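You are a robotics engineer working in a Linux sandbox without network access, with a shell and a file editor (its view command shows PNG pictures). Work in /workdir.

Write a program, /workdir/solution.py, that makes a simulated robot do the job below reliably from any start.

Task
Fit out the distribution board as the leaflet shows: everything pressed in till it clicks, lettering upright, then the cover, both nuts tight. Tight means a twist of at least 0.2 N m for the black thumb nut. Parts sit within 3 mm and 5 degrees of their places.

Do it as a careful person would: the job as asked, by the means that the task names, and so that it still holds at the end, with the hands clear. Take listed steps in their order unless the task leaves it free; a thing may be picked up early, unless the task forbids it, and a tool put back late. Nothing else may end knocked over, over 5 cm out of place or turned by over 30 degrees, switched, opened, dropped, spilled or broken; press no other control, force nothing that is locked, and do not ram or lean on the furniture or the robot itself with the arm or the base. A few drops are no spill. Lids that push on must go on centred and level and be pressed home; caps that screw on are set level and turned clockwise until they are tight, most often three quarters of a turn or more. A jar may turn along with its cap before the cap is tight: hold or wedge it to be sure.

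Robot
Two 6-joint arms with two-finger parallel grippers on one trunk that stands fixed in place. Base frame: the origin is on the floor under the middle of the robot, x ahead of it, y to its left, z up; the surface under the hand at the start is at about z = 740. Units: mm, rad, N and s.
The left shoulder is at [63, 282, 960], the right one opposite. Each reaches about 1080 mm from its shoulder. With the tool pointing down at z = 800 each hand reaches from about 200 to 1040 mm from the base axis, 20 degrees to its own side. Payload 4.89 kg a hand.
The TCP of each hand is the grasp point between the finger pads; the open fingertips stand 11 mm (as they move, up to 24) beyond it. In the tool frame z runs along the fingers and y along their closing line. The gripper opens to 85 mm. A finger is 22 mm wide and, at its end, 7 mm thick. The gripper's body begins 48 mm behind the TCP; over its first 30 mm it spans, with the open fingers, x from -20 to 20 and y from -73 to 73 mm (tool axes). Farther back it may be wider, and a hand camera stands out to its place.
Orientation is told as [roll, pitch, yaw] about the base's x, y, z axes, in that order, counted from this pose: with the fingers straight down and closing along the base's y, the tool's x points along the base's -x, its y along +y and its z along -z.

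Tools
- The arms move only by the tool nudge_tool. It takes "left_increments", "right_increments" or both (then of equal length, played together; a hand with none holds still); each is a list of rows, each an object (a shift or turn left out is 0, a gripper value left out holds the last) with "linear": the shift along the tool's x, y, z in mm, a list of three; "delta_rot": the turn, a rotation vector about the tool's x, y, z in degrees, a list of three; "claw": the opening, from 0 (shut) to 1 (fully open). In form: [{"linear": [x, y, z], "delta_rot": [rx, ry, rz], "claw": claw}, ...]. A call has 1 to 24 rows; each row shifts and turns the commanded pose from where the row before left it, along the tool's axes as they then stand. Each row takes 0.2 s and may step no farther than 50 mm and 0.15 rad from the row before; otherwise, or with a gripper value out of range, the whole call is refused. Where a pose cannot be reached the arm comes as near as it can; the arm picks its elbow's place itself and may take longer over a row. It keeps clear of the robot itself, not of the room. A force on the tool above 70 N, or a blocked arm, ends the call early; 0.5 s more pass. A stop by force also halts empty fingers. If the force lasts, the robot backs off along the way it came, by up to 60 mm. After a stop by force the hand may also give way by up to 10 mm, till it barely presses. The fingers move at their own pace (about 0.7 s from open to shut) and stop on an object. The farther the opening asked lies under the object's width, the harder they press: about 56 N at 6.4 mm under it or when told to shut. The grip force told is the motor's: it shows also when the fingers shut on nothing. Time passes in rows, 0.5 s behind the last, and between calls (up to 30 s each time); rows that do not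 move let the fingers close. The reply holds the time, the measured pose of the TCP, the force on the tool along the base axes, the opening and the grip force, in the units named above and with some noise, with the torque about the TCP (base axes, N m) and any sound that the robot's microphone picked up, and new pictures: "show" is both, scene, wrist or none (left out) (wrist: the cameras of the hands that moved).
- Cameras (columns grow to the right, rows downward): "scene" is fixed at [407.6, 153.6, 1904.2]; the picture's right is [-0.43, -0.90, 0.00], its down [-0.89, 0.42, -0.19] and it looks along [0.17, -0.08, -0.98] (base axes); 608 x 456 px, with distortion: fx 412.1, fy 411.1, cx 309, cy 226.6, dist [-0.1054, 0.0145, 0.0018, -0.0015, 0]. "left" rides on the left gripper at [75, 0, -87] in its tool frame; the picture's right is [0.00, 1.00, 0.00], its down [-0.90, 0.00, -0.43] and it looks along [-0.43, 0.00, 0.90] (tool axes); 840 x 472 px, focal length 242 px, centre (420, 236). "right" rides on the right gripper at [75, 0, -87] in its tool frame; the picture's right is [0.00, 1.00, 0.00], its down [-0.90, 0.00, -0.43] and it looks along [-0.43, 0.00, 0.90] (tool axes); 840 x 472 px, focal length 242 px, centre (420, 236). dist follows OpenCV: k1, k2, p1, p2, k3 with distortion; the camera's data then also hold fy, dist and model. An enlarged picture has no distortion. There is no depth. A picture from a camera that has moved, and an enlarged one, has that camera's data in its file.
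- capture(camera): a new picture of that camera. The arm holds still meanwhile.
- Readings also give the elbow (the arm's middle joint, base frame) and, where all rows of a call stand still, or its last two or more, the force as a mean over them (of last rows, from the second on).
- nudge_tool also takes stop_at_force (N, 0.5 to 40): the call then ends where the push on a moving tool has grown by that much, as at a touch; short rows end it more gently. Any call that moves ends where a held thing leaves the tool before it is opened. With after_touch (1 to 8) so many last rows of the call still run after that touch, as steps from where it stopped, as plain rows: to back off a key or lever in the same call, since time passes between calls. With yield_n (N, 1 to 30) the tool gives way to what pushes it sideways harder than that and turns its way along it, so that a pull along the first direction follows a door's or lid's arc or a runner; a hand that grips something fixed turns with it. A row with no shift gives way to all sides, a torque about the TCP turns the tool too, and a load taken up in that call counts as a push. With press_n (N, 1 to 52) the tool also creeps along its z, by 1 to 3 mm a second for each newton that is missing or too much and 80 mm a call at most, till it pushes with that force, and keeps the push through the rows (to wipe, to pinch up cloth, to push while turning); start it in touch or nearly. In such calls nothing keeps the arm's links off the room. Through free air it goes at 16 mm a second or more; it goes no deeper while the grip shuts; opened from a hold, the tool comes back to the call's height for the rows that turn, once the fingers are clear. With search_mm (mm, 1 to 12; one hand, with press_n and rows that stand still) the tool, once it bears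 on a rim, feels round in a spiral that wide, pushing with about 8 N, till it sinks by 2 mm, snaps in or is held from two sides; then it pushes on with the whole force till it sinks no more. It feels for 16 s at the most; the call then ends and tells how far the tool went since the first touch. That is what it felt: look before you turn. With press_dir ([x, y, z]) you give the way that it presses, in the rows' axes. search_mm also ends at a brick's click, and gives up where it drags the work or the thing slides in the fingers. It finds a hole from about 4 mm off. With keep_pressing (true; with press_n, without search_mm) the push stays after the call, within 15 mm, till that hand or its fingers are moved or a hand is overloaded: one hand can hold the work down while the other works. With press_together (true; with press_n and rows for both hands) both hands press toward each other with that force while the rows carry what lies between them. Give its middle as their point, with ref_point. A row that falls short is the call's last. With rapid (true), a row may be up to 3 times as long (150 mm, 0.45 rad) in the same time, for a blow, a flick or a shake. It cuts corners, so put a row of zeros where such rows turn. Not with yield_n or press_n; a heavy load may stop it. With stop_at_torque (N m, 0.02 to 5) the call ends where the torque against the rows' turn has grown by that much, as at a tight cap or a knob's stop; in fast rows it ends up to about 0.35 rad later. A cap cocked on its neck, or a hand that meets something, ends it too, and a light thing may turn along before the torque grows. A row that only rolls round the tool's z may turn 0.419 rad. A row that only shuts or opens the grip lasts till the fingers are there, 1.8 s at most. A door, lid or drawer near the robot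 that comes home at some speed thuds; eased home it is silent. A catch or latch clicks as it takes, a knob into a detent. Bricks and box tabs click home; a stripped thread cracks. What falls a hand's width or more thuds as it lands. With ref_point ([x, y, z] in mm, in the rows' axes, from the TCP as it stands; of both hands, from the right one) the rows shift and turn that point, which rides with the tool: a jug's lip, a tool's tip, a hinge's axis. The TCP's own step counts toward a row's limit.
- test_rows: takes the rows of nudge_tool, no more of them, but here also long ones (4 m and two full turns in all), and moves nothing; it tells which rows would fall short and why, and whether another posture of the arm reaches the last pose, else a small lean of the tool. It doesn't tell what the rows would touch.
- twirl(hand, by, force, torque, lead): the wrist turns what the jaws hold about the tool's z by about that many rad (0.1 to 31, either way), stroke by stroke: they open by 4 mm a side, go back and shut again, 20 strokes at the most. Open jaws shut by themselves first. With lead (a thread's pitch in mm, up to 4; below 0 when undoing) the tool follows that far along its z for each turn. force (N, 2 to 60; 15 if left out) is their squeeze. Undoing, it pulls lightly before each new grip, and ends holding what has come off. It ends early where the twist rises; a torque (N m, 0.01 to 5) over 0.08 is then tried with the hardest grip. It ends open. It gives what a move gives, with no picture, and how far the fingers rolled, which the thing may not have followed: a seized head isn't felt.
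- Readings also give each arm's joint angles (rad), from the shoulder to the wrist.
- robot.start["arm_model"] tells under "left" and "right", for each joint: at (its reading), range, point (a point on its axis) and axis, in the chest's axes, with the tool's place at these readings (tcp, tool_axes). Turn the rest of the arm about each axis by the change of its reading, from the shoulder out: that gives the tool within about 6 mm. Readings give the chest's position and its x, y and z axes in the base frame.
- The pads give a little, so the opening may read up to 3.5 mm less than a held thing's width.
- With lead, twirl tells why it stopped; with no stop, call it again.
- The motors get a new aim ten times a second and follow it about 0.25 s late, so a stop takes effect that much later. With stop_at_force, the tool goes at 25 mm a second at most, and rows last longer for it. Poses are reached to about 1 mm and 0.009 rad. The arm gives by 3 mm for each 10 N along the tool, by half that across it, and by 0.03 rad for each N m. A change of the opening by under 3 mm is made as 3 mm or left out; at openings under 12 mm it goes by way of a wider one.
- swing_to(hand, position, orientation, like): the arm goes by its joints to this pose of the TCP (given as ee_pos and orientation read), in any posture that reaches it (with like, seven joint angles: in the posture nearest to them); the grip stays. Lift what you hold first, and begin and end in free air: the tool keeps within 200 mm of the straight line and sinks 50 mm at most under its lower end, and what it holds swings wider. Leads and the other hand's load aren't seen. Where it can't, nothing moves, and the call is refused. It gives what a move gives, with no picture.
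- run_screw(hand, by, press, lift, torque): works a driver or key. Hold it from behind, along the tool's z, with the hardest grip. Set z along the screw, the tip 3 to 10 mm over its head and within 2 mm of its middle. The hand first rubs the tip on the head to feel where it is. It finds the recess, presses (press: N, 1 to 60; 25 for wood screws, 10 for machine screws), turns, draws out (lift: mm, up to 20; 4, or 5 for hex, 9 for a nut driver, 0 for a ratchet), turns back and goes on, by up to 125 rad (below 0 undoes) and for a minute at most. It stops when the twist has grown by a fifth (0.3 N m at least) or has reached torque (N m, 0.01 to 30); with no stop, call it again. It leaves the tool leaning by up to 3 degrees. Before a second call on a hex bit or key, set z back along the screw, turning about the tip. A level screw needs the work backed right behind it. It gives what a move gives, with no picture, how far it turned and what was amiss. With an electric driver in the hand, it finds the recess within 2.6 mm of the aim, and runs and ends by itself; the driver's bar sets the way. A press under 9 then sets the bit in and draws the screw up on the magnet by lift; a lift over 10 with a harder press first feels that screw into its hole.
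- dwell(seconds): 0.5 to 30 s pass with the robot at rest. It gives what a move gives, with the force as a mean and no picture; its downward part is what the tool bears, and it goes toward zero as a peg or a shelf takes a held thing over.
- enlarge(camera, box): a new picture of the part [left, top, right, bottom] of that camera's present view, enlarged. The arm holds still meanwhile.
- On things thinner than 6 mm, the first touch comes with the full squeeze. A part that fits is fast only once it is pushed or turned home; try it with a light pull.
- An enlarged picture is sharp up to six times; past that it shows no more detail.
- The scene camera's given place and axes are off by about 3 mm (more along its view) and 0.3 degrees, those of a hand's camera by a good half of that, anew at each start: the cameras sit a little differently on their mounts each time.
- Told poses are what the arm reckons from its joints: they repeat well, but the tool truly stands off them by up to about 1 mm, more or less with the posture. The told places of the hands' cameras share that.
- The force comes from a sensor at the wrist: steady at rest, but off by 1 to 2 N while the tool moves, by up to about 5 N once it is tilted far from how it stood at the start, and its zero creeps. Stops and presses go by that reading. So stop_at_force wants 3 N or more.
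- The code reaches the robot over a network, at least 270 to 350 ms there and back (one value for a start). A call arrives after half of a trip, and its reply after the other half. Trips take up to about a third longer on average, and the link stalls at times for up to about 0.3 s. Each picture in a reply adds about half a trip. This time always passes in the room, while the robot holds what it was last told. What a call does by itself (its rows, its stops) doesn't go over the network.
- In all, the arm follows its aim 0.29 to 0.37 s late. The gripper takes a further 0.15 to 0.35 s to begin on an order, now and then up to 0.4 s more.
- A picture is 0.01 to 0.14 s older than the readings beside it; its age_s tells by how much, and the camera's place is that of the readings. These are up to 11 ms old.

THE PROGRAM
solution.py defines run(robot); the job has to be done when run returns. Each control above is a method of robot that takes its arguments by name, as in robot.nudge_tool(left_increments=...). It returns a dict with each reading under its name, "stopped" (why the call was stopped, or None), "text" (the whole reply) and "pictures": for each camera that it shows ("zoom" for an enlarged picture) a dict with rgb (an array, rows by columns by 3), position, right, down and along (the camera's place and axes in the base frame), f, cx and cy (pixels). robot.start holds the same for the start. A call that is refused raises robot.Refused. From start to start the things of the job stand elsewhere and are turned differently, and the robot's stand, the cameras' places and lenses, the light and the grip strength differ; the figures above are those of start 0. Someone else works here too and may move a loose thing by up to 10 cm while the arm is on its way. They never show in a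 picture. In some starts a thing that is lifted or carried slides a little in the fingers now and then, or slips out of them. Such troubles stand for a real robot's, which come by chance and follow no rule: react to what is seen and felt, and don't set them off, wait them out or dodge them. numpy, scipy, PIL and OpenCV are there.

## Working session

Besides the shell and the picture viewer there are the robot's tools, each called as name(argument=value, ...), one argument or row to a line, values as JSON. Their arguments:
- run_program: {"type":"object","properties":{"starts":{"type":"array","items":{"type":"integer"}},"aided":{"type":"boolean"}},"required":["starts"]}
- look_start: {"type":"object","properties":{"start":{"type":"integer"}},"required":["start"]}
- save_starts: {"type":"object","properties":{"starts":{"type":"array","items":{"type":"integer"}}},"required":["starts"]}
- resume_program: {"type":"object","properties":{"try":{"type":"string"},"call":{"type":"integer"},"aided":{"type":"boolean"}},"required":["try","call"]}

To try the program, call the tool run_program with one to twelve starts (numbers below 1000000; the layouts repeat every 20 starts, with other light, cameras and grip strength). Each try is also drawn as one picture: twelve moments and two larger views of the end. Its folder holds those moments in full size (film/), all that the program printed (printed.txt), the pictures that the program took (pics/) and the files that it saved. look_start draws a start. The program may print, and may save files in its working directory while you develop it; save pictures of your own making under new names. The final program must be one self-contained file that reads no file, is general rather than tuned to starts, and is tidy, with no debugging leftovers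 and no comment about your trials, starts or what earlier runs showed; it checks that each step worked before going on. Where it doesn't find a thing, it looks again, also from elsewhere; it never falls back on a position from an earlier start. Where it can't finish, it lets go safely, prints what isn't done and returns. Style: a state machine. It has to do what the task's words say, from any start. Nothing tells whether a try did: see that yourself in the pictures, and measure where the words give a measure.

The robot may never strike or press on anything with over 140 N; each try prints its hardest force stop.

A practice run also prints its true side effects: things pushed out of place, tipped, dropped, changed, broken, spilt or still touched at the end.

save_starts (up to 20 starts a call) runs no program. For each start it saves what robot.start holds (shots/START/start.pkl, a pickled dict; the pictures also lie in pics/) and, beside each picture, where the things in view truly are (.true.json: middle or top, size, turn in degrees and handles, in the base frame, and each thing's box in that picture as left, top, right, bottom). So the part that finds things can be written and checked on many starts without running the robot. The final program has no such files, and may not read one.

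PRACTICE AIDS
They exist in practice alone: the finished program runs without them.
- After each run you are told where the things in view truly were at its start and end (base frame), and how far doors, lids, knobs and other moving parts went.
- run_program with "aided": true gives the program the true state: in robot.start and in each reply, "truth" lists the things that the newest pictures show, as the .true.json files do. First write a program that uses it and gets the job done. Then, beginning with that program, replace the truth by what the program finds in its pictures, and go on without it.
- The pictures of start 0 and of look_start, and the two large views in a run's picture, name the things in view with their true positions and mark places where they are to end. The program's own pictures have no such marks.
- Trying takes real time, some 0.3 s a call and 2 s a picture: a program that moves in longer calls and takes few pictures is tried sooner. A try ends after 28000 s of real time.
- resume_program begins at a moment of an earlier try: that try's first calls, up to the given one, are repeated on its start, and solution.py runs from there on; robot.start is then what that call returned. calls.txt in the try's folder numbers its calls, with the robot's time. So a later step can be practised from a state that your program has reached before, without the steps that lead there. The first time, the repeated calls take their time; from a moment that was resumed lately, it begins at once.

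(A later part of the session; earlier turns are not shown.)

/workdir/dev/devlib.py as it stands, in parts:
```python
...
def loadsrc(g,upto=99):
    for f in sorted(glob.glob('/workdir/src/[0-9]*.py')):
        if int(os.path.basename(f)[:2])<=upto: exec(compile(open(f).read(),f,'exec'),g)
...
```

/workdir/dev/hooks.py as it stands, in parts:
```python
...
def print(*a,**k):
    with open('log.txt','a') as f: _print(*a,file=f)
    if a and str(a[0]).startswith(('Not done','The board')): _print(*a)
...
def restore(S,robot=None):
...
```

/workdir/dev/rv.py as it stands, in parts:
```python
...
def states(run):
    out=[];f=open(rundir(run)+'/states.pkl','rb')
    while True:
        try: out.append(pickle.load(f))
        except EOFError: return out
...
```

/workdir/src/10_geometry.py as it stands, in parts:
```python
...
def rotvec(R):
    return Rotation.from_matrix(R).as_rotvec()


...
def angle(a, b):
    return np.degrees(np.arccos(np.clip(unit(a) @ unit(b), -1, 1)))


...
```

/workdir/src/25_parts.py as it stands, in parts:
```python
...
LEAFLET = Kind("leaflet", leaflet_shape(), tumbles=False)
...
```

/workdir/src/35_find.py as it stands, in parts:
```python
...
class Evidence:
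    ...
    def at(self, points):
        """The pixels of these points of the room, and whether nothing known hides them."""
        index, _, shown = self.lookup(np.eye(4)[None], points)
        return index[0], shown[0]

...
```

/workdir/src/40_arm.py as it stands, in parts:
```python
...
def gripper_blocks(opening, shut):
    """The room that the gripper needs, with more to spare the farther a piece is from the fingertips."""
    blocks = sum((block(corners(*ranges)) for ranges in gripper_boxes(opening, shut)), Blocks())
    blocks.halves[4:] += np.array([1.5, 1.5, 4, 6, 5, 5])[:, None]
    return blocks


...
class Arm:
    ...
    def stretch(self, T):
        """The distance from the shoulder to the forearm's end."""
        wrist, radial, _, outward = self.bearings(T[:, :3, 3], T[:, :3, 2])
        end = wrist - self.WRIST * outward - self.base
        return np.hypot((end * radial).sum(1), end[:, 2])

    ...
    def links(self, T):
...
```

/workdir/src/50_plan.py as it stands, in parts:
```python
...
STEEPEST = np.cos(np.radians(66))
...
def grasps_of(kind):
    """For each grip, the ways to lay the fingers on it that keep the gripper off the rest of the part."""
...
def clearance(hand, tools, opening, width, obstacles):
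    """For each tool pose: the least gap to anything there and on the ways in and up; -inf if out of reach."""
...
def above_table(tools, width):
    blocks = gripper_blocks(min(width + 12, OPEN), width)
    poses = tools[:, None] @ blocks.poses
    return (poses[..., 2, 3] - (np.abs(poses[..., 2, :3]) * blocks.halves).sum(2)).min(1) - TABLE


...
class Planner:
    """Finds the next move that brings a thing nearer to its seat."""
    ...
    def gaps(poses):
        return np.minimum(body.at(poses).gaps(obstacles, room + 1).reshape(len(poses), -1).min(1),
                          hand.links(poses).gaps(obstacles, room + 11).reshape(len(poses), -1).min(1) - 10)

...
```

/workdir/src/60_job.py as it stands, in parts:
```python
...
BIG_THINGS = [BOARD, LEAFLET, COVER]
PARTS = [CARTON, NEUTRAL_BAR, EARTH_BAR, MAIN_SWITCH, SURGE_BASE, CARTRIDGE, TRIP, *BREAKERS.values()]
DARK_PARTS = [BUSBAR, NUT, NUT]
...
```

```bash
cd /workdir; cat src/40_arm.py; cat dev/hooks.py dev/rv.py dev/sum.py dev/mont.py
```

```text
# ---------------------------------------------------------------------- arms

OPEN = 85.0
DOWN = np.diag([-1.0, 1.0, -1.0])


def tip(opening):
    """How far the fingertips stand beyond the TCP."""
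    return 0.96 * np.sqrt(57.15 ** 2 - (opening / 2 - 4.9) ** 2) - 30.3


def gripper_boxes(opening, shut):
    """The ranges, in the tool's frame, that the gripper fills between two openings: fingers first, in pairs."""
    inner, outer, end = shut / 2, opening / 2, tip(shut)
    finger = [(11, (inner, outer + 7), (end - 37.5, end)), (7.5, (inner + 7, outer + 14.5), (end - 45, end - 6)),
              (19.5, (inner, outer + 35), (-50, end - 36))]
    return ([(x, sorted(s * np.array(y)), z) for x, y, z in finger for s in (-1, 1)]
            + [(20, 75, (-98, -47)), (42, 42, (-300, -98)), ((-54, 65), 15, (-118, -80)), ((65, 100), 15, (-117, -88))])


@lru_cache(None)
def gripper_shape(opening):
    """What the gripper hides. Its pads are taken a little thick, since edges that touch them are no guide."""
    return Shape([box(*ranges, BLACK) for ranges in gripper_boxes(opening, opening - 1.6)])


@lru_cache(None)
def gripper_blocks(opening, shut):
    """The room that the gripper needs, with more to spare the farther a piece is from the fingertips."""
    blocks = sum((block(corners(*ranges)) for ranges in gripper_boxes(opening, shut)), Blocks())
    blocks.halves[4:] += np.array([1.5, 1.5, 4, 6, 5, 5])[:, None]
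    return blocks


def open_pads_shape():
    """The fully open pads as the hand's camera sees them."""
    rim = [(s * (6.25 + 4.75 * np.cos(a)), 6.25 + 4.75 * np.sin(a))
           for s in (-1, 1) for a in np.linspace(0, np.pi / 2, 5)] + [(11, -26.5), (-11, -26.5)]
    return Shape([Solid([(x, s * y, z) for x, z in rim for y in layer], colour)
                  for s in (-1, 1) for layer, colour in (((42.7, 44.23), BLACK), ((44.23, 49.31), GREY))])


def frames(x, y, positions):
    T = np.tile(np.eye(4), (len(positions), 1, 1))
    T[:, :3] = np.stack([x, y, np.cross(x, y), positions], axis=2)
    return T


class Arm:
    """One arm's reach and links, in the posture that it starts in. Poses come in stacks."""
    UPPER, FORE, SIDE, WRIST, TOOL = 425.0, 392.0, 134.0, 100.0, 242.0

    def __init__(self, side, start):
        self.side, self.sign = side, 1 if side == "left" else -1
        self.base = np.add(start["chest position"], start["arm_model"][side]["point"][0])

    def bearings(self, positions, approaches):
        """The wrist's middle, the arm's direction, the normal of its plane and the wrist's outward axis."""
        wrist = positions - self.TOOL * approaches
        x, y, _ = (wrist - self.base).T
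        phi = np.arctan2(y, x) + self.sign * np.arcsin(self.SIDE / np.maximum(np.hypot(x, y), self.SIDE))
        radial = np.column_stack([np.cos(phi), np.sin(phi), 0 * phi])
        lateral = np.cross(Z, radial)
        return wrist, radial, lateral, unit(np.cross(approaches, lateral))

    def rolls(self, T):
        """The last joint's angle: zero with the camera toward the robot."""
        outward = self.bearings(T[:, :3, 3], T[:, :3, 2])[3]
        return np.arctan2((T[:, :3, 0] * np.cross(T[:, :3, 2], outward)).sum(1), -(T[:, :3, 0] * outward).sum(1))

    def poses(self, positions, approaches, rolls):
        outward = self.bearings(positions, approaches)[3]
        x = np.sin(rolls)[:, None] * np.cross(approaches, outward) - np.cos(rolls)[:, None] * outward
        return frames(x, np.cross(approaches, x), positions)

    def stretch(self, T):
        """The distance from the shoulder to the forearm's end."""
        wrist, radial, _, outward = self.bearings(T[:, :3, 3], T[:, :3, 2])
        end = wrist - self.WRIST * outward - self.base
        return np.hypot((end * radial).sum(1), end[:, 2])

    def reaches(self, T):
        lateral, stretch = self.bearings(T[:, :3, 3], T[:, :3, 2])[2], self.stretch(T)
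        return ((stretch < 805) & (stretch > 230) & (np.abs((T[:, :3, 2] * lateral).sum(1)) < 0.9)
                & (np.abs(self.rolls(T)) < np.radians(170)))

    def links(self, T):
        wrist, radial, lateral, outward = self.bearings(T[:, :3, 3], T[:, :3, 2])
        knuckle = wrist - self.WRIST * outward
        end = knuckle + self.sign * self.SIDE * lateral
        far = np.minimum(self.stretch(T), self.UPPER + self.FORE)
        lean = (np.arctan2(((end - self.base) * radial).sum(1), end[:, 2] - self.base[2])
                - np.arccos(np.clip((self.UPPER ** 2 + far ** 2 - self.FORE ** 2) / (2 * self.UPPER * far), -1, 1)))
        elbow = self.base + self.UPPER * (np.sin(lean)[:, None] * radial + np.cos(lean)[:, None] * Z)
        links = [(frames(unit(end - elbow), lateral, (end + elbow) / 2), (self.FORE / 2 + 42, 45, 42)),
                 (frames(outward, lateral, (end + knuckle) / 2), (42, self.SIDE / 2 + 50, 42)),
                 (frames(outward, lateral, (wrist + knuckle) / 2), (self.WRIST / 2 + 55, 42, 42))]
        return Blocks(np.stack([poses for poses, _ in links], axis=1), np.tile([h for _, h in links], (len(T), 1)))

    def glide(self, A, B, pace):
        """Poses from A to B, at most pace mm apart, on which the last joint stays within its range."""
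        rolls = self.rolls(np.array([A, B]))
        count = max(1, int(np.ceil(apart(A, B)[0] / pace)))
        while True:
            t = np.linspace(0, 1, count + 1)[:, None]
            T = self.poses(A[:3, 3] + t * (B[:3, 3] - A[:3, 3]), unit(A[:3, 2] + t * (B[:3, 2] - A[:3, 2])),
                           rolls[0] + t[:, 0] * (rolls[1] - rolls[0]))
            turned = np.linalg.norm(rotvec(T[:-1, :3, :3].swapaxes(1, 2) @ T[1:, :3, :3]), axis=1).max()
            if turned <= 0.14:
                return T[1:]
            count = int(np.ceil(count * turned / 0.135))


class Blocked(Exception):
    """A hand met something where the way seemed free."""


class Dropped(Exception):
    """The part is no longer between the fingers."""


class NoWay(Exception):
    """No route leads to a pose."""


@dataclass
class Load:
    """What a hand holds: G is the tool's pose in the part's frame."""
    shape: Shape
    G: np.ndarray
    width: float


class Hand(Arm):
    """An arm with its gripper and camera, and the calls that work them."""

    def __init__(self, side, robot, readings):
        super().__init__(side, robot.start)
        self.robot, self.readings = robot, readings
        picture = robot.start["pictures"][side]
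        self.whole = View(picture, inverse(self.pose) @ camera_of(picture))
        self.mount_error = np.eye(4)
        self.load = None
        self.clicks = 0

    def reading(self, name):
        return np.array(self.readings[f"{self.side}_{name}"], float)

    @property
    def pose(self):
        return pose(self.reading("ee_pos"), Rotation.from_euler("xyz", self.reading("orientation")).as_matrix() @ DOWN)

    @property
    def opening(self):
        return float(np.clip(self.reading("opening"), 0, OPEN))

    @property
    def held_pose(self):
        return self.pose @ inverse(self.load.G)

    @property
    def blocks(self):
        """The room that the gripper and its load take, in the tool's frame."""
        blocks = gripper_blocks(round(self.opening), round(self.opening))
        return blocks + self.load.shape.blocks.at(inverse(self.load.G)) if self.load else blocks

    def note(self, reply):
        self.readings.update({key: value for key, value in reply.items() if key != "pictures"})
        self.clicks += any(line.startswith("heard") and ("snap" in line or "click" in line)
                           for line in reply["text"].splitlines())
        if self.load and self.opening < self.load.width - 7:
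            raise Dropped
        return reply

    def send(self, rows, **options):
        return self.note(self.robot.nudge_tool(**{f"{self.side}_increments": rows}, **options))

    def follow(self, poses, **options):
        """Runs through the poses. Tells whether the hand was stopped on the way."""
        for some in np.array_split(poses, -(-len(poses) // 24)):
            steps = [inverse(a) @ b for a, b in zip([self.pose, *some], some)]
            rows = [{"linear": s[:3, 3].tolist(), "delta_rot": np.degrees(rotvec(s[:3, :3])).tolist()} for s in steps]
            if self.send(rows, **options)["stopped"]:
                return True
        return False

    def go(self, goal, pace=40.0):
        """Goes straight to the goal through free air."""
        for _ in range(3):
            if self.follow(self.glide(self.pose, goal, pace)):
                raise Blocked
            if max(apart(self.pose, goal)) < 2.5:
                return
        raise Blocked

    def feel(self, goal, pace, force):
        """Goes straight toward the goal till it meets this force. Tells whether it did."""
        return self.follow(self.glide(self.pose, goal, pace), stop_at_force=force)

    def creep(self, goal, pace=5.0, force=6.0):
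        """Goes to the goal close by other things, ready to stop at a touch."""
        if self.feel(goal, pace, force):
            raise Blocked

    def settle(self, goal, point, within=0.25):
        """Works off what the joints lag, till a point of the tool's frame stands where the goal has it."""
        for _ in range(4):
            if np.linalg.norm((carry(self.pose, point) - carry(goal, point))[:2]) < within and apart(self.pose, goal)[1] < 0.25:
                return
            self.follow(self.glide(self.pose, goal, 10))

    def push(self, forces):
        """Pushes straight down with one force after the other till something clicks, and eases off again."""
        down = (-Z @ self.pose[:3, :3]).tolist()
        for force in forces:
            if not self.clicks:
                self.send([{}] * 9, press_n=force, press_dir=down)
        self.send([{}] * 5, press_n=1, press_dir=down)

    def twirl(self, by, torque, lead):
        """Turns what lies between the jaws. Returns why it stopped early, or None."""
        return self.note(self.robot.twirl(hand=self.side, by=by, force=20, torque=torque, lead=lead))["stopped"]

    def grip(self, opening):
        if abs(opening - self.opening) > 1.5 or opening == 0:
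            self.send([{"claw": float(np.clip(opening / OPEN, 0, 1))}])

    def let_go(self, opening):
        self.load = None
        self.grip(opening)

    def picture(self, frame):
        picture = self.note(self.robot.enlarge(camera=self.side, box=[float(v) for v in frame]))["pictures"]["zoom"]
        return View(picture, camera_of(picture) @ self.mount_error, [(gripper_shape(round(self.opening)), self.pose)])

    def look(self, points):
        """A picture, enlarged as far as it still holds these points."""
        size = self.whole.size
        pixels = np.clip(self.whole.project(carry(inverse(self.pose), points)), 0, size)
        extent = size * np.clip(((np.ptp(pixels, axis=0) + 12) / size).max(), 1 / 5, 1)
        corner = np.clip((pixels.min(0) + pixels.max(0) - extent) / 2, 0, size - extent)
        return self.picture([*corner, *(corner + extent)])

    def calibrate(self):
        """Finds from the open fingers how the camera truly sits on the gripper. Tells whether they showed well."""
        view = self.picture([260, 200, 580, 380])
        view.hidden = []
        found = fit(open_pads_shape(), self.pose, [view], slack(1.2, 0.15), (4, 2.5, 1.5, 0.8, 0.5))
        if found.quality > 0.5:
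            self.mount_error = self.mount_error @ inverse(view.camera) @ self.pose @ inverse(found.T) @ view.camera
        return found.quality > 0.7


# ---- development hooks (not part of the final program)
import time as _time, traceback as _tb, pickle as _pk
np.set_printoptions(suppress=True, precision=2, linewidth=200)
_print=print
def print(*a,**k):
    with open('log.txt','a') as f: _print(*a,file=f)
    if a and str(a[0]).startswith(('Not done','The board')): _print(*a)
def show(T): return f"{T[:3,3].round(2)} rot {np.degrees(rotvec(T[:3,:3])).round(2)}"
_J=[None]; _n=[0]; _t0=_time.time(); _calls=[0]; _pics=[0]
def _dump(self,name):
    L=self.room.loose; m=self.move
    return dict(state=name,board=self.room.board,mat=self.room.mat,fitted=[(_kind_of(sh).name,s) for sh,s in self.room.fitted],
      loose=[(t.kind.name,t.T,t.lost,t.sure) for t in L],cal=[h.mount_error for h in self.hands],calls=_calls[0],
      thing=L.index(self.thing) if self.thing in L else None, seat=self.seat,
      order=[s.kind.name for s in self.steps] if self.steps else None,
      move=m and dict(m.__dict__,hand=self.hands.index(m.hand)), loads=[h.load and (h.load.G,h.load.width) for h in self.hands],
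      hands=[(h.base,h.whole.camera,h.whole.f,h.whole.middle,h.whole.size,h.clicks) for h in self.hands],readings={k:v for k,v in self.hands[0].readings.items() if k not in('pictures','arm_model','truth')},
      counters={k:v for k,v in self.__dict__.items() if isinstance(v,(int,float))})
_KINDS={k.name:k for k in BIG_THINGS+PARTS+DARK_PARTS}
def _kind_of(sh): return next(k for k in _KINDS.values() if k.shape is sh)
def _wrap_state(name):
    f=getattr(Job,name)
    def g(self,*a):
        _J[0]=self
        try: _pk.dump(_dump(self,name),open('states.pkl','ab'))
        except Exception as e: print('dump failed',e)
        print(f"== {name} [{self.thing.kind.name if self.thing else ''}] t={self.hands[0].readings['time']:.0f} call={_calls[0]} real={_time.time()-_t0:.0f}",flush=True)
        try: r=f(self,*a)
        except Exception as e:
            print('!! EXC',type(e).__name__,e,[f'{x.name}:{x.lineno}' for x in _tb.extract_tb(e.__traceback__) if x.name!='g'],flush=True); raise
        if name=='plan' and self.move:
            m=self.move;a=self.grasp_pose();b=m.target@m.G
            print(f"   move {self.thing.kind.name} at {self.thing.centre.round()} {m.hand.side} w{m.width:.0f}/{m.opening:.0f} tilt {angle(a[:3,2],-Z):.0f}>{angle(b[:3,2],-Z):.0f} twist {m.twist} cost {m.cost:.1f} tip {carry(m.G,tip(m.width)*Z).round(1)} to {'seat' if m.fitting else m.target[:2,3].round()}")
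        if name in('survey','seek'): print('   ',[(t.kind.name,None if t.T is None else t.centre.round().astype(int).tolist(),round(float(t.T[2,2]),1) if t.T is not None else '') for t in self.room.loose if name=='survey' or t is self.thing],'LOST',[t.kind.name for t in self.room.loose if t.lost])
        if name=='read_leaflet' and self.steps: print('   ',[s.kind.name for s in self.steps[6:10]])
        if name=='finish': print('   peak MB',__import__('resource').getrusage(0).ru_maxrss//1024)
        return r
    g.__name__=name
    setattr(Job,name,g)
for _s in 'survey read_leaflet choose seek identify plan approach grasp set_down put_aside bring insert lift_out press push thread screw screw_on verify after_drop back_off finish check'.split():
    if hasattr(Job,_s): _wrap_state(_s)
_note=Hand.note
def _note2(self,reply):
    _calls[0]+=1
    extra=[l for l in reply['text'].split('\n') if l and not l.startswith(('left_','right_','chest','time','left joints','right joints'))]
    if 'zoom' in (reply.get('pictures') or {}): _pics[0]+=1
    elif extra or _tb.extract_stack()[-3].name=='push': print('   >',_calls[0],self.side,np.array(reply[self.side+'_ee_pos']),'F',np.array(reply[self.side+'_contact_force']),'M',np.array(reply[self.side+'_ft_torque']),'w',reply[self.side+'_opening'],[e.replace('the force on the tool changed by as much as was asked; the commanded pose now lies on the row\'s line, as far along as the tool got','touch')[:420] for e in extra])
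    return _note(self,reply)
Hand.note=_note2
_pic=Hand.picture
def _pic2(self,frame):
    v=_pic(self,frame);v.call=_calls[0]
    _pk.dump(dict(call=_calls[0],side=self.side,camera=v.camera,pose=self.pose,opening=self.opening,G=self.load and self.load.G),open('views.pkl','ab'));return v
Hand.picture=_pic2
_fit=fit
def fit(shape,T,views,prior,windows=(3.0,1.5,0.8),others=()):
    r=_fit(shape,T,views,prior,windows,others)
    caller=_tb.extract_stack()[-2].name
    if caller=='see_load' and windows==(4,2): return r
    return _logfit(caller,r,shape,T,views,windows,others)
_refit=refit
def refit(kind,T,views,prior,windows,others):
    return _logfit([f.name for f in _tb.extract_stack()[:-1] if f.name[0]!='<'][-1],_refit(kind,T,views,prior,windows,others),kind.shape,T,views,windows,others)
def _logfit(caller,r,shape,T,views,windows,others):
    if caller in('refind','see_load','see_seat','verify','calibrate','read_leaflet') or (caller=='review' and r.quality<0.45 and r.count>40):
        T0=_J[0].move.hand.held_pose if caller=='see_load' else T
        print(f"   fit {caller} pic{_calls[0]} r{shape.radius:.0f} q {r.quality:.2f} n {r.count} moved {show(inverse(T0)@r.T)}")
        v=views[0];im=getattr(v,'_im',None)
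        if im is None: im=v._im=v.rgb[:,:,::-1].copy()
        l=outline(v,shape,r.T,others)
        if len(l.points):
            for p,s in zip(l.place(r.T)[1],l.strong): cv2.circle(im,(int(p[0]*16),int(p[1]*16)),14,((0,0,255) if caller=='see_load' and len(windows)==3 and windows[0]==1.5 else (255,0,255)) if s else (0,255,255),-1,cv2.LINE_AA,4)
        cv2.imwrite(f'fit{_calls[0]:04d}.jpg',im,[1,85])
    return r
_height=Job.height;_lasth=[None]
def _h2(self):
    r=_height(self)
    if r<24 and r!=_lasth[0]: print('   height',show(inverse(self.room.board@self.seat)@self.move.hand.held_pose),'F',self.move.hand.reading('contact_force'))
    _lasth[0]=r;return r
Job.height=_h2
_grip=Hand.grip
def _g2(self,o):
    _grip(self,o)
    if o==0: print('   gripped',self.opening,self.reading('grasp_force'),self.reading('contact_force'))
Hand.grip=_g2
_ms=mark_shows
def mark_shows(*a):
    r=_ms(*a)
    if r is not None: print('   mark',r)
    return r
def restore(S,robot=None):
    job=Job.__new__(Job);job.robot=robot;readings=dict(S['readings'])
    if robot: readings.update({k:v for k,v in robot.start.items() if k!='pictures'})
    job.hands=[]
    for i,side in enumerate(('left','right')):
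        h=Hand.__new__(Hand);h.side,h.sign=side,1-2*i;h.robot,h.readings=robot,readings
        h.base,cam,f,mid,size,h.clicks=S['hands'][i]
        h.whole=View(dict(rgb=np.zeros((size[1],size[0],3),np.uint8),f=f,cx=mid[0]+.5,cy=mid[1]+.5),cam);h.mount_error=S['cal'][i];h.load=None;job.hands.append(h)
    room=job.room=Room();room.board,room.mat=S['board'],S['mat']
    for n,seat in S['fitted']:
        t=Thing(_KINDS[n]);room.loose.append(t);room.note_fitted(t,seat)
    room.loose=[Thing(_KINDS[n],T,lost,sure) for n,T,lost,sure in S['loose']]
    job.thing=None if S['thing'] is None else room.loose[S['thing']];job.seat=S['seat'];job.reason=None
    job.move=S['move'] and Move(**dict(S['move'],hand=job.hands[S['move']['hand']]))
    for h,l in zip(job.hands,S['loads']):
        if l: h.load=Load(job.thing.kind.shape,*l)
    names=[n for n,_ in S['fitted']]+S['order']
    job.steps=leaflet_steps([next(c for c,k in BREAKERS.items() if k.name==n) for n in names[6:10]])[len(S['fitted']):]
    job.tight=job.let_go_in_seat=False;job.__dict__.update(S['counters']);_calls[0]=S['calls'];_J[0]=job
    return job
from devlib import *
loadsrc(globals(),55)
def rundir(run): return glob.glob(f'/workdir/runs/{run}*')[0]
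def states(run):
    out=[];f=open(rundir(run)+'/states.pkl','rb')
    while True:
        try: out.append(pickle.load(f))
        except EOFError: return out
class RV:
    def __init__(s,run):
        d=rundir(run); s.d=d
        s.files=sorted(glob.glob(d+'/pics/*zoom.png'),key=lambda f:int(os.path.basename(f).split('_')[0]))
        calls=[l.split() for l in open(d+'/calls.txt')]
        s.calls=[int(c[0]) for c in calls if c[3]=='enlarge']
        s.st=states(run)
        s.meta={}
        if os.path.exists(d+'/views.pkl'):
            f=open(d+'/views.pkl','rb')
            while True:
                try: m=pickle.load(f); s.meta[m['call']]=m
                except EOFError: break
            s.calls=sorted(s.meta)
    def state(s,call): return [x for x in s.st if x['calls']<call][-1]
    def view(s,call,side=0,opening=85):
        p=loadpic(s.files[s.calls.index(call)+len(s.files)-len(s.calls)])
        if call in s.meta:
            m=s.meta[call]; v=View(p,m['camera'],[(gripper_shape(round(m['opening'])),m['pose'])]); v.tool=m['pose']; v.meta=m; return v
        cam=camera_of(p); st=loadpic(s.d+f'/pics/000_{["left","right"][side]}.png')
        S=pickle.load(open('/workdir/shots/0/start.pkl','rb'));sd=['left','right'][side]
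        mount=inverse(pose(S[sd+'_ee_pos'],Rotation.from_euler('xyz',S[sd+'_orientation']).as_matrix()@DOWN))@camera_of(S['pictures'][sd])
        tool=cam@inverse(mount)
        v=View(p,cam@s.st[-1]['cal'][side],[(gripper_shape(round(opening)),tool)]); v.tool=tool; return v
import sys,glob,re,os
# usage: sum.py run [-v]
for d in sorted(glob.glob(f'/workdir/runs/{sys.argv[1]}*'),key=lambda d:(d.split('_start')[0],int(d.split('start')[-1]))):
    f=d+'/log.txt' if os.path.exists(d+'/log.txt') else d+'/printed.txt'
    L=open(f).read().split('\n');out=[];cur=[];name=None;t=''
    AB=dict(survey='Sv',read_leaflet='',choose='',plan='',seek='SEEK',identify='i',approach='a',grasp='g',set_down='d',put_aside='ASIDE',bring='b',insert='n',lift_out='OUT',press='p',push='P',screw='s',thread='t',verify='v',after_drop='DROP',back_off='BACK',finish='F')
    for l in L:
        m=re.match(r'== (\w+) \[(.*)\] t=(\d+) call=(\d+) real=(\d+)',l)
        if m:
            st,nm,t,c,real=m.groups()
            if st not in('choose','finish') and nm!=name:
                if cur: out.append((name,cur))
                cur=[];name=nm
            a=AB.get(st,st.upper()); cur.append(f' {a}@{c} ' if len(a)>2 else a)
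        elif l.startswith('!! EXC'): cur.append(f" <{l.split()[2]}:{'/'.join(re.findall(r'(\w+):',l)[:2])}>")
        elif 'heard: ' in l: cur.append({'snap':'*'}.get(h:=re.search(r'heard: (\w+)',l).group(1),f'({h})'))
    out.append((name,cur))
    s=[]
    for n,c in out:
        x=''.join(c)
        if '-v' in sys.argv or not re.fullmatch(r'Sv|i?(agd){0,3}agbn(p\*v|pv|tsv|pvP\*v)F?',x): s.append(f'{n}: {x}')
    end=[l for l in L if l.startswith(('Not done','The board'))]
    print(os.path.basename(d),f't={t} real={real}',end[0][:110] if end else 'NO END '+open(d+'/printed.txt').read()[-300:],*['\n      '+x[:700] for x in s])
import sys,cv2,numpy as np,glob
# usage: mont.py out run cols id...
out,run,cols=sys.argv[1],sys.argv[2],int(sys.argv[3])
d=glob.glob(f'/workdir/runs/{run}*')[0]
ims=[]
for i in sys.argv[4:]:
    if i.startswith('p'): f=sorted(glob.glob(f'{d}/pics/{int(i[1:]):03d}_*.png'))[0]
    elif i.startswith('f'): f=sorted(glob.glob(f'{d}/film/*'))[int(i[1:])]
    else: f=f'{d}/fit{int(i):04d}.jpg'
    im=cv2.imread(f); w=min(1680//cols,im.shape[1]*2); im=cv2.resize(im,(w,int(w*472/840)),interpolation=cv2.INTER_AREA)
    cv2.putText(im,i,(5,20),0,0.7,(0,255,255),2); ims.append(im)
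while len(ims)%cols: ims.append(ims[0]*0)
cv2.imwrite(f'/workdir/pics/{out}.jpg',np.vstack([np.hstack(ims[i:i+cols]) for i in range(0,len(ims),cols)]),[1,90])
```

```bash
cd /workdir; ls runs/013_start14 | head -30; cat runs/013_start14/log.txt | tail -40
```

```text
calls.txt
film
film.png
fit0003.jpg
fit0013.jpg
fit0023.jpg
fit0027.jpg
fit0034.jpg
fit0043.jpg
fit0063.jpg
fit0076.jpg
fit0079.jpg
fit0092.jpg
log.txt
pics
printed.txt
solution.py
states.pkl
views.pkl
   move neutral bar at [495. 460. 754.] left w70/84 tilt 0>0 twist 0.0 cost 1.7 tip [ 0. -0.  6.] to seat
== approach [neutral bar] t=97 call=40 real=155
   fit refind pic43 r38 q 0.88 n 293 moved [ 0.36 -0.1  -0.28] rot [-0.05 -0.17  0.22]
== grasp [neutral bar] t=102 call=43 real=159
   gripped 70.0 50.3 [-0.5  0.  -0.2]
   > 52 left [494.9 459.6 822.8] F [-0.6  0.2 -0.6] M [-0.04 -0.11  0.02] w 52.9 ['stopped in row 3 (left hand): the held thing left the tool; the commanded pose is now the measured one']
!! EXC Dropped  ['grasp:1891', 'go:1169', 'follow:1162', 'send:1155', '_note2:2180', 'note:1151']
== after_drop [neutral bar] t=120 call=52 real=174
   gripped 0.0 40.8 [-0.4  0.  -0.9]
== choose [neutral bar] t=123 call=54 real=177
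== seek [neutral bar] t=123 call=54 real=177
    [('neutral bar', [497, 460, 754], 1.0)] LOST []
== choose [neutral bar] t=136 call=61 real=192
== plan [neutral bar] t=136 call=61 real=192
   move neutral bar at [497. 460. 754.] left w70/84 tilt 0>0 twist 0.0 cost 1.7 tip [ 0. -0.  6.] to seat
== approach [neutral bar] t=136 call=61 real=193
   fit refind pic63 r38 q 0.88 n 293 moved [ 0.49 -0.22 -0.23] rot [0.12 0.15 0.03]
== grasp [neutral bar] t=143 call=63 real=197
   gripped 70.0 50.4 [-0.1 -0.4 -0.2]
== bring [neutral bar] t=161 call=72 real=211
   fit see_load pic76 r38 q 0.99 n 214 moved [-0.46  0.2   0.17] rot [ 0.06 -0.07  0.07]
   fit see_seat pic76 r177 q 0.82 n 243 moved [ 2.17  0.52 -0.32] rot [ 0.01 -0.12 -0.09]
== insert [neutral bar] t=167 call=76 real=219
   fit see_load pic79 r38 q 0.99 n 214 moved [ 0.24 -0.24 -0.21] rot [-0.   -0.02  0.02]
   fit see_seat pic79 r177 q 0.91 n 173 moved [ 0.33 -0.09 -0.12] rot [ 0.02 -0.01 -0.01]
   height [-0.09 -0.22  4.02] rot [0.18 0.05 0.08] F [-0.1  0.3 -0.8]
   > 85 left [823.5  54.7 776.3] F [ 0.2 -0.1  0.7] M [-0.01  0.03 -0.01] w 70.0 ['stopped in row 9 (left hand): touch']
   height [ 0.11 -0.17  0.32] rot [0.06 0.05 0.08] F [ 0.2 -0.1  0.7]
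== press [neutral bar] t=182 call=85 real=233
   > 86 left [823.6  55.  775.1] F [-5.   3.  23.6] M [0.19 0.09 0.01] w 70.0 ['heard: snap']
   > 87 left [823.6  55.  775.1] F [ 2.8  0.1 -0.1] M [ 0.15 -0.16  0.01] w 70.0 []
== verify [neutral bar] t=189 call=88 real=240
   fit verify pic92 r177 q 0.78 n 296 moved [-0.48  0.12  0.2 ] rot [-0.04 -0.    0.02]
   fit verify pic92 r38 q 0.94 n 205 moved [ 0.07 -0.67 -0.79] rot [-1.59 -0.2  -0.19]
   fit verify pic92 r38 q 0.94 n 205 moved [ 0.06 -0.69 -5.65] rot [-1.51 -0.14 -0.17]
== choose [neutral bar] t=194 call=92 real=244
== plan [earth bar] t=194 call=92 real=244
== finish [earth bar] t=194 call=92 real=246
   peak MB 266
Not done, because the earth bar lies where the fingers cannot take it. Still to fit: earth bar, surge base, main switch, surge cartridge, earth leakage trip, green breaker, red breaker, blue breaker, yellow breaker, comb busbar, cover, thumb nut, thumb nut.
```

```bash
cd /workdir; export OMP_NUM_THREADS=1 OPENBLAS_NUM_THREADS=1; head -c 2500 runs/013_start14/log.txt; ls runs/013_start14/pics | head -20; grep -h "peak MB" runs/013*/log.txt; python3 dev/mont.py m 013_start14 2 p0 p2 p3 p4 p7 p8 2>&1; cat dev/devlib.py dev/tplan.py
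```

```text
== survey [] t=0 call=0 real=0
   fit calibrate pic3 r54 q 0.88 n 215 moved [ 0.74  1.68 -2.66] rot [ 0.13 -0.01 -0.19]
   fit calibrate pic13 r54 q 0.87 n 215 moved [-0.89 -0.42  0.11] rot [-0.02  0.06 -0.06]
    [('leaflet', [1028, 14, 871], 1.0), ('cover', [580, -335, 773], 1.0), ('carton', [1065, 491, 764], 1.0), ('neutral bar', [786, 459, 748], -0.0), ('earth bar', [1029, 283, 748], 0.0), ('main switch', [860, 219, 758], -0.0), ('surge base', [642, 413, 749], -0.0), ('surge cartridge', [888, 456, 749], -0.0), ('earth leakage trip', [873, 335, 758], 0.0), ('green breaker', [565, 310, 776], 1.0), ('red breaker', [645, 193, 776], 1.0), ('blue breaker', [753, 317, 776], 1.0), ('yellow breaker', [697, 250, 776], 1.0), ('comb busbar', [918, -294, 750], 1.0), ('thumb nut', [874, -175, 748], 1.0), ('thumb nut', [886, -74, 748], 1.0)] LOST []
== read_leaflet [] t=36 call=22 real=104
   fit read_leaflet pic23 r263 q 0.86 n 320 moved [-0.6  -0.89  1.58] rot [ 0.84 -0.05  0.16]
    ['green breaker', 'red breaker', 'blue breaker', 'yellow breaker']
== choose [] t=36 call=24 real=115
== plan [neutral bar] t=36 call=24 real=115
   move neutral bar at [786. 459. 748.] left w70/84 tilt 30>60 twist 0 cost 10.1 tip [-0.   1.  12.4] to [495. 460.]
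== approach [neutral bar] t=36 call=24 real=122
   fit refind pic27 r38 q 0.97 n 250 moved [ 0.15 -0.6   1.4 ] rot [-0.14 -0.17 -0.01]
== grasp [neutral bar] t=66 call=27 real=128
   gripped 70.0 50.2 [ 0.3 -0.4  2. ]
== set_down [neutral bar] t=80 call=32 real=137
   fit see_load pic34 r38 q 0.85 n 212 moved [ 0.23 -0.06 -0.51] rot [ 0.08 -0.01  0.05]
   > 37 left [508.8 462.9 761.2] F [-2.4  0.2  0.4] M [-0.03 -0.34 -0.06] w 70.0 ['stopped in row 8 (left hand): touch']
== choose [neutral bar] t=97 call=40 real=153
== plan [neutral bar] t=97 call=40 real=153
   move neutral bar at [495. 460. 754.] left w70/84 tilt 0>0 twist 0.0 cost 1.7 tip [ 0. -0.  6.] to seat
== approach [neutral bar] t=97 call=40 real=155
   fit refind pic43 r38 q 0.88 n 293 moved [ 0.36 -0.1  -0.28] rot [-0.05 -0.17  0.22]
== grasp [neutral bar] t=102 call=43 real=159
   gripped 70.0 50.3 [-0.5  0.  -0.2]
   > 52 left [494.9 459.6 822.8] F [-0.6  0.2 -0.6] M [-0.04 -0.11  0.02] w 52.9 ['stopped in row 3 (left hand): the held thing left the tool; the commanded pose is now the measured one']
!! EXC Dropped  ['grasp:1891', 'go:1169', 'follow:1162', 'send:1155', '_note2:2180', 'note:1151']
== after_drop [neutral bar] t=120 call=52 real=174
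   gripped 0.0 40.8000_left.json
000_left.png
000_right.json
000_right.png
000_scene.json
000_scene.png
003_zoom.json
003_zoom.png
005_zoom.json
005_zoom.png
007_zoom.json
007_zoom.png
010_zoom.json
010_zoom.png
012_zoom.json
012_zoom.png
016_zoom.json
016_zoom.png
017_zoom.json
017_zoom.png
   peak MB 266
   peak MB 407
   peak MB 523
   peak MB 430
   peak MB 523
   peak MB 471
   peak MB 479
   peak MB 439
   peak MB 464
   peak MB 274
   peak MB 415
Traceback (most recent call last):
  File "/workdir/dev/mont.py", line 7, in <module>
    if i.startswith('p'): f=sorted(glob.glob(f'{d}/pics/{int(i[1:]):03d}_*.png'))[0]
                            ~~~~~~~~~~~~~~~~~~~~~~~~~~~~~~~~~~~~~~~~~~~~~~~~~~~~~^^^
IndexError: list index out of range
import glob,json,os,pickle,sys,time
import cv2,numpy as np
def loadsrc(g,upto=99):
    for f in sorted(glob.glob('/workdir/src/[0-9]*.py')):
        if int(os.path.basename(f)[:2])<=upto: exec(compile(open(f).read(),f,'exec'),g)
def loadpic(f):
    p=json.load(open(f[:-4]+'.json')); p={k:(np.array(v) if isinstance(v,list) else v) for k,v in p.items()}
    p['rgb']=cv2.imread(f)[:,:,::-1].copy(); p['file']=f; return p
def zooms(d): return [loadpic(f) for f in sorted(glob.glob(d+'/pics/*zoom.png'))]
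def truth(i):
    seen={}
    for c in ['scene','left','right']:
        for t in json.load(open(f'/workdir/shots/{i}/pics/000_{c}.true.json'))['things']:
            seen[(t['name'],tuple(t['centre']))]=t
    return list(seen.values())
def draw(g,view,things,im=None,k=1,col=(255,0,255)):
    if im is None: im=cv2.resize(view.rgb[:,:,::-1],None,fx=k,fy=k,interpolation=cv2.INTER_CUBIC)
    for j,(sh,T) in enumerate(things):
        l=g['outline'](view,sh,T,[t for i,t in enumerate(things) if i!=j])
        if len(l.points)==0: continue
        for p,s in zip(l.place(T)[1],l.strong):
            q=((p+0.5)*k-0.5)*16
            cv2.circle(im,(int(q[0]),int(q[1])),16,col if s else (0,255,255),-1,cv2.LINE_AA,4)
    return im
def montage(ims,cols,out,sc=1):
    if sc!=1: ims=[cv2.resize(i,None,fx=sc,fy=sc,interpolation=cv2.INTER_AREA) for i in ims]
    h=max(i.shape[0] for i in ims);w=max(i.shape[1] for i in ims)
    M=np.zeros((-(-len(ims)//cols)*h,cols*w,3),np.uint8)
    for k,i in enumerate(ims): M[k//cols*h:k//cols*h+i.shape[0],k%cols*w:k%cols*w+i.shape[1]]=i
    cv2.imwrite(out,M)
np.set_printoptions(suppress=True,precision=2,linewidth=170)
from devlib import *; loadsrc(globals(),50)
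KK={k.name:k for k in [BOARD,LEAFLET,COVER,CARTON,NEUTRAL_BAR,EARTH_BAR,MAIN_SWITCH,SURGE_BASE,CARTRIDGE,TRIP,*BREAKERS.values(),BUSBAR,NUT]}
STEPS=[(NEUTRAL_BAR,(-45,68,12)),(EARTH_BAR,(45,68,12)),(SURGE_BASE,(-36,0,14.5)),(MAIN_SWITCH,(-63,0,14.5)),(CARTRIDGE,(-36,0,36.5)),(TRIP,(-9,0,14.5))]+[(k,(18+18*i,0,14.5)) for i,k in enumerate(BREAKERS.values())]+[(BUSBAR,(36,-33,49.65)),(COVER,(0,0,28)),(NUT,(-97,-66,75)),(NUT,(97,-66,75))]
class Rb: pass
for i in [int(a) for a in sys.argv[1:]]:
    rb=Rb();rb.start=pickle.load(open(f'../shots/{i}/start.pkl','rb'));rd=dict(rb.start)
    H=[Hand(s,rb,rd) for s in('left','right')];room=Room();F=pickle.load(open(f'../data/found{i}.pkl','rb'))
    room.mat=np.array([(310,-600),(1000,540.)])
    for n,T in F:
        if n=='board': room.board=T
        else: room.loose.append(Thing(KK[n],T if 'nut' not in n else pose((*carry(T,NUT.shape.centre)[:2],740))))
    print('layout',i,room.board[:2,3].round())
    for k,p in STEPS:
        th=[t for t in room.loose if t.kind is k][0];s=f'  {k.name:19s}{th.centre[:2].round()}';t0=time.time()
        for n in range(5):
            m=Planner(room,H,th,pose(p)).next_move(th.T)
            if m is None:
                for o in room.loose:
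                    if o is not th and o.kind.grips and np.linalg.norm(o.centre-th.centre)<140 and Planner(room,H,th,pose(p),o).move_aside(th.T): s+=' BLOCKER '+o.kind.name
                m=Planner(room,H,th,pose(p)).move_aside(th.T,(0,12,-12,24,-24,36,-36));s+=f' SKEW {m and m.twist}'
            if m is None: s+=' NONE';break
            a,b=th.T@m.G,m.target@m.G
            s+=f" | {m.hand.side[0]} w{m.width:.0f}/{m.opening:.0f} t{angle(a[:3,2],-Z):.0f}>{angle(b[:3,2],-Z):.0f} r{np.degrees(m.hand.rolls(np.array([a,b]))).round()} c{m.cost:.1f} "+(f'G{carry(m.G,tip(m.width)*Z).round(1)}' if m.fitting else f'{m.target[:2,3].round()}')
            th.T=m.target
            if m.fitting: break
        room.note_fitted(th,pose(p));print(s,f'{time.time()-t0:.1f}s',flush=True)
```

View /workdir/runs/013_start14/film.png

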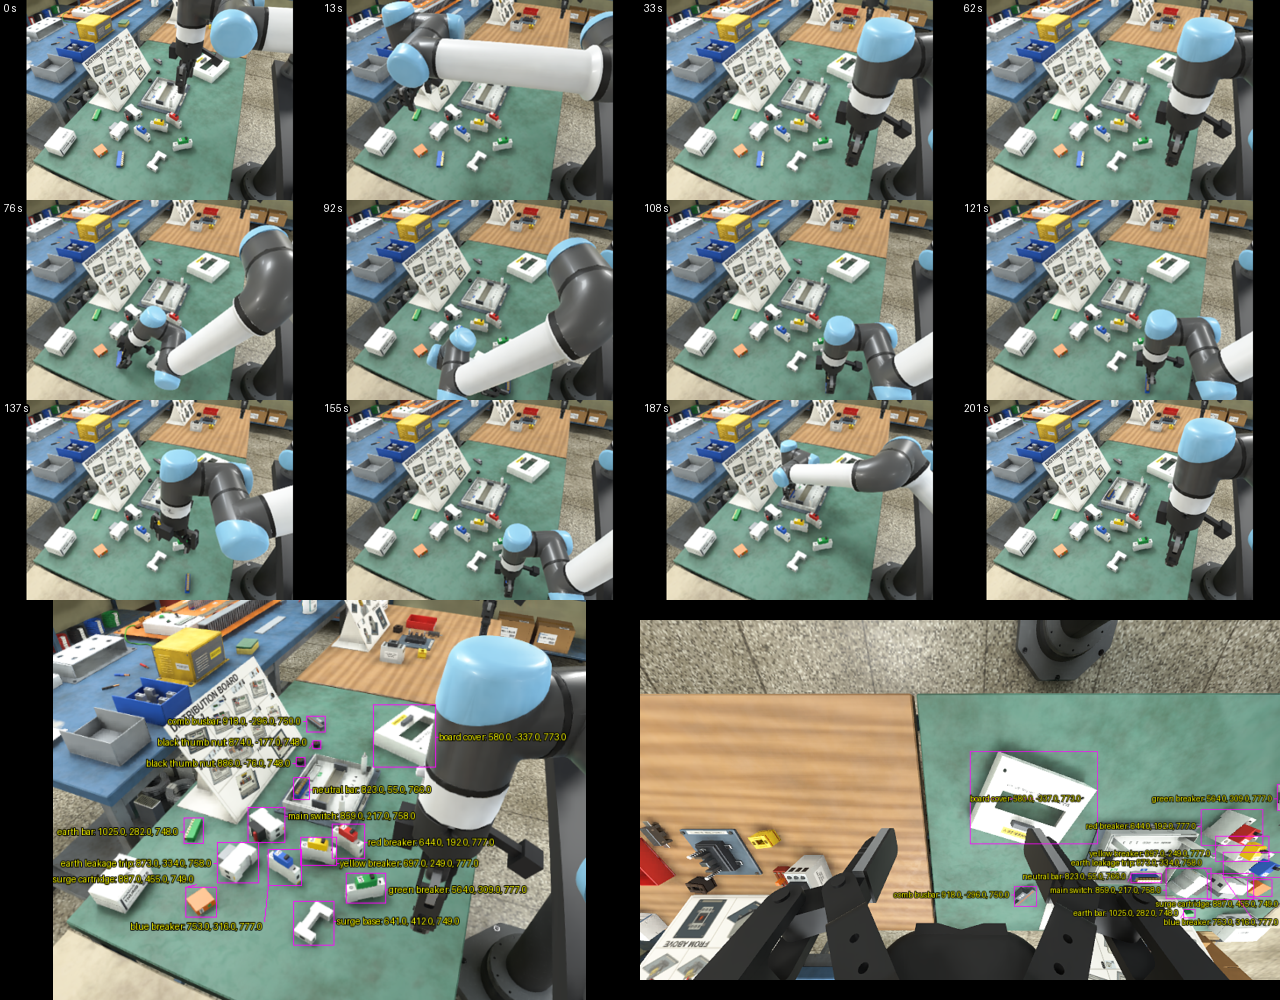

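```bash
cd /workdir/dev; export OMP_NUM_THREADS=1 OPENBLAS_NUM_THREADS=1; cat > off.py <<'E'
# offline access to a run's job state
from devlib import *
import builtins
loadsrc(globals(),99)
_src=open('/workdir/dev/hooks.py').read()
_KINDS={k.name:k for k in BIG_THINGS+PARTS+DARK_PARTS};_calls=[0];_J=[None]
exec(_src[_src.index('def restore'):])
_r=open('/workdir/dev/rv.py').read(); exec(_r[_r.index('def rundir'):])
def show(T): return f"{T[:3,3].round(2)} rot {np.degrees(rotvec(T[:3,:3])).round(2)}"
E
cat > t.py <<'E'
from off import *
S=states('013_start14')[-2];job=restore(S);th=job.thing;print(S['state'],show(th.T),job.room.mat)
lf=[t for t in job.room.loose if t.kind is LEAFLET][0];print(show(lf.T))
P=Planner(job.room,job.hands,th,job.steps[0].seat);h=job.hands[0]
for g in grasps_of(th.kind):
    tools=th.T@g.G;ok=(tools[:,2,2]<-STEEPEST)&(above_table(tools,g.width)>1.4)
    if not ok.any(): continue
    for sp in (14,8):
        c=clearance(h,tools[ok],min(g.width+sp,85),g.width,P.off_table);i=c.argmax()
        print(g.width,sp,ok.sum(),np.isfinite(c).sum(),c[i],angle(tools[ok][i,:3,2],-Z),h.stretch(tools[ok]).min())
        if np.isfinite(c[i]):
            print(gripper_blocks(min(g.width+sp,85),g.width).at(tools[ok][i][None]).gaps(P.off_table,30),h.links(tools[ok][i][None]).gaps(P.off_table,60))
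E
python3 t.py; cd ..; ls runs/013_start14/pics | grep png | tr '\n' ' '; python3 dev/mont.py m 013_start14 1 p7 p10
```

```text
plan [1015.3   279.62  748.  ] rot [-75.97  57.64 -57.64] [[ 365. -560.]
 [1115.  595.]]
[1029.14   14.06  739.7 ] rot [  0.52  -0.3  -89.92]
70.0 14 844 245 -31.0 20.00000000000148 726.7875215827061
[ 30  13  30   6  30 -20 -31  -1  23  30] [60 60 42]
70.0 8 844 245 -31.0 20.00000000000148 726.7875215827061
[ 30  15  30   8  30 -17 -31  -1  23  30] [60 60 42]
000_left.png 000_right.png 000_scene.png 003_zoom.png 005_zoom.png 007_zoom.png 010_zoom.png 012_zoom.png 016_zoom.png 017_zoom.png 020_zoom.png 022_zoom.png 025_zoom.png 027_zoom.png 028_zoom.png 030_zoom.png 034_zoom.png 044_zoom.png 055_zoom.png 073_zoom.png 076_zoom.png 078_zoom.png 081_zoom.png 097_zoom.png 100_zoom.png 115_zoom.png 
```

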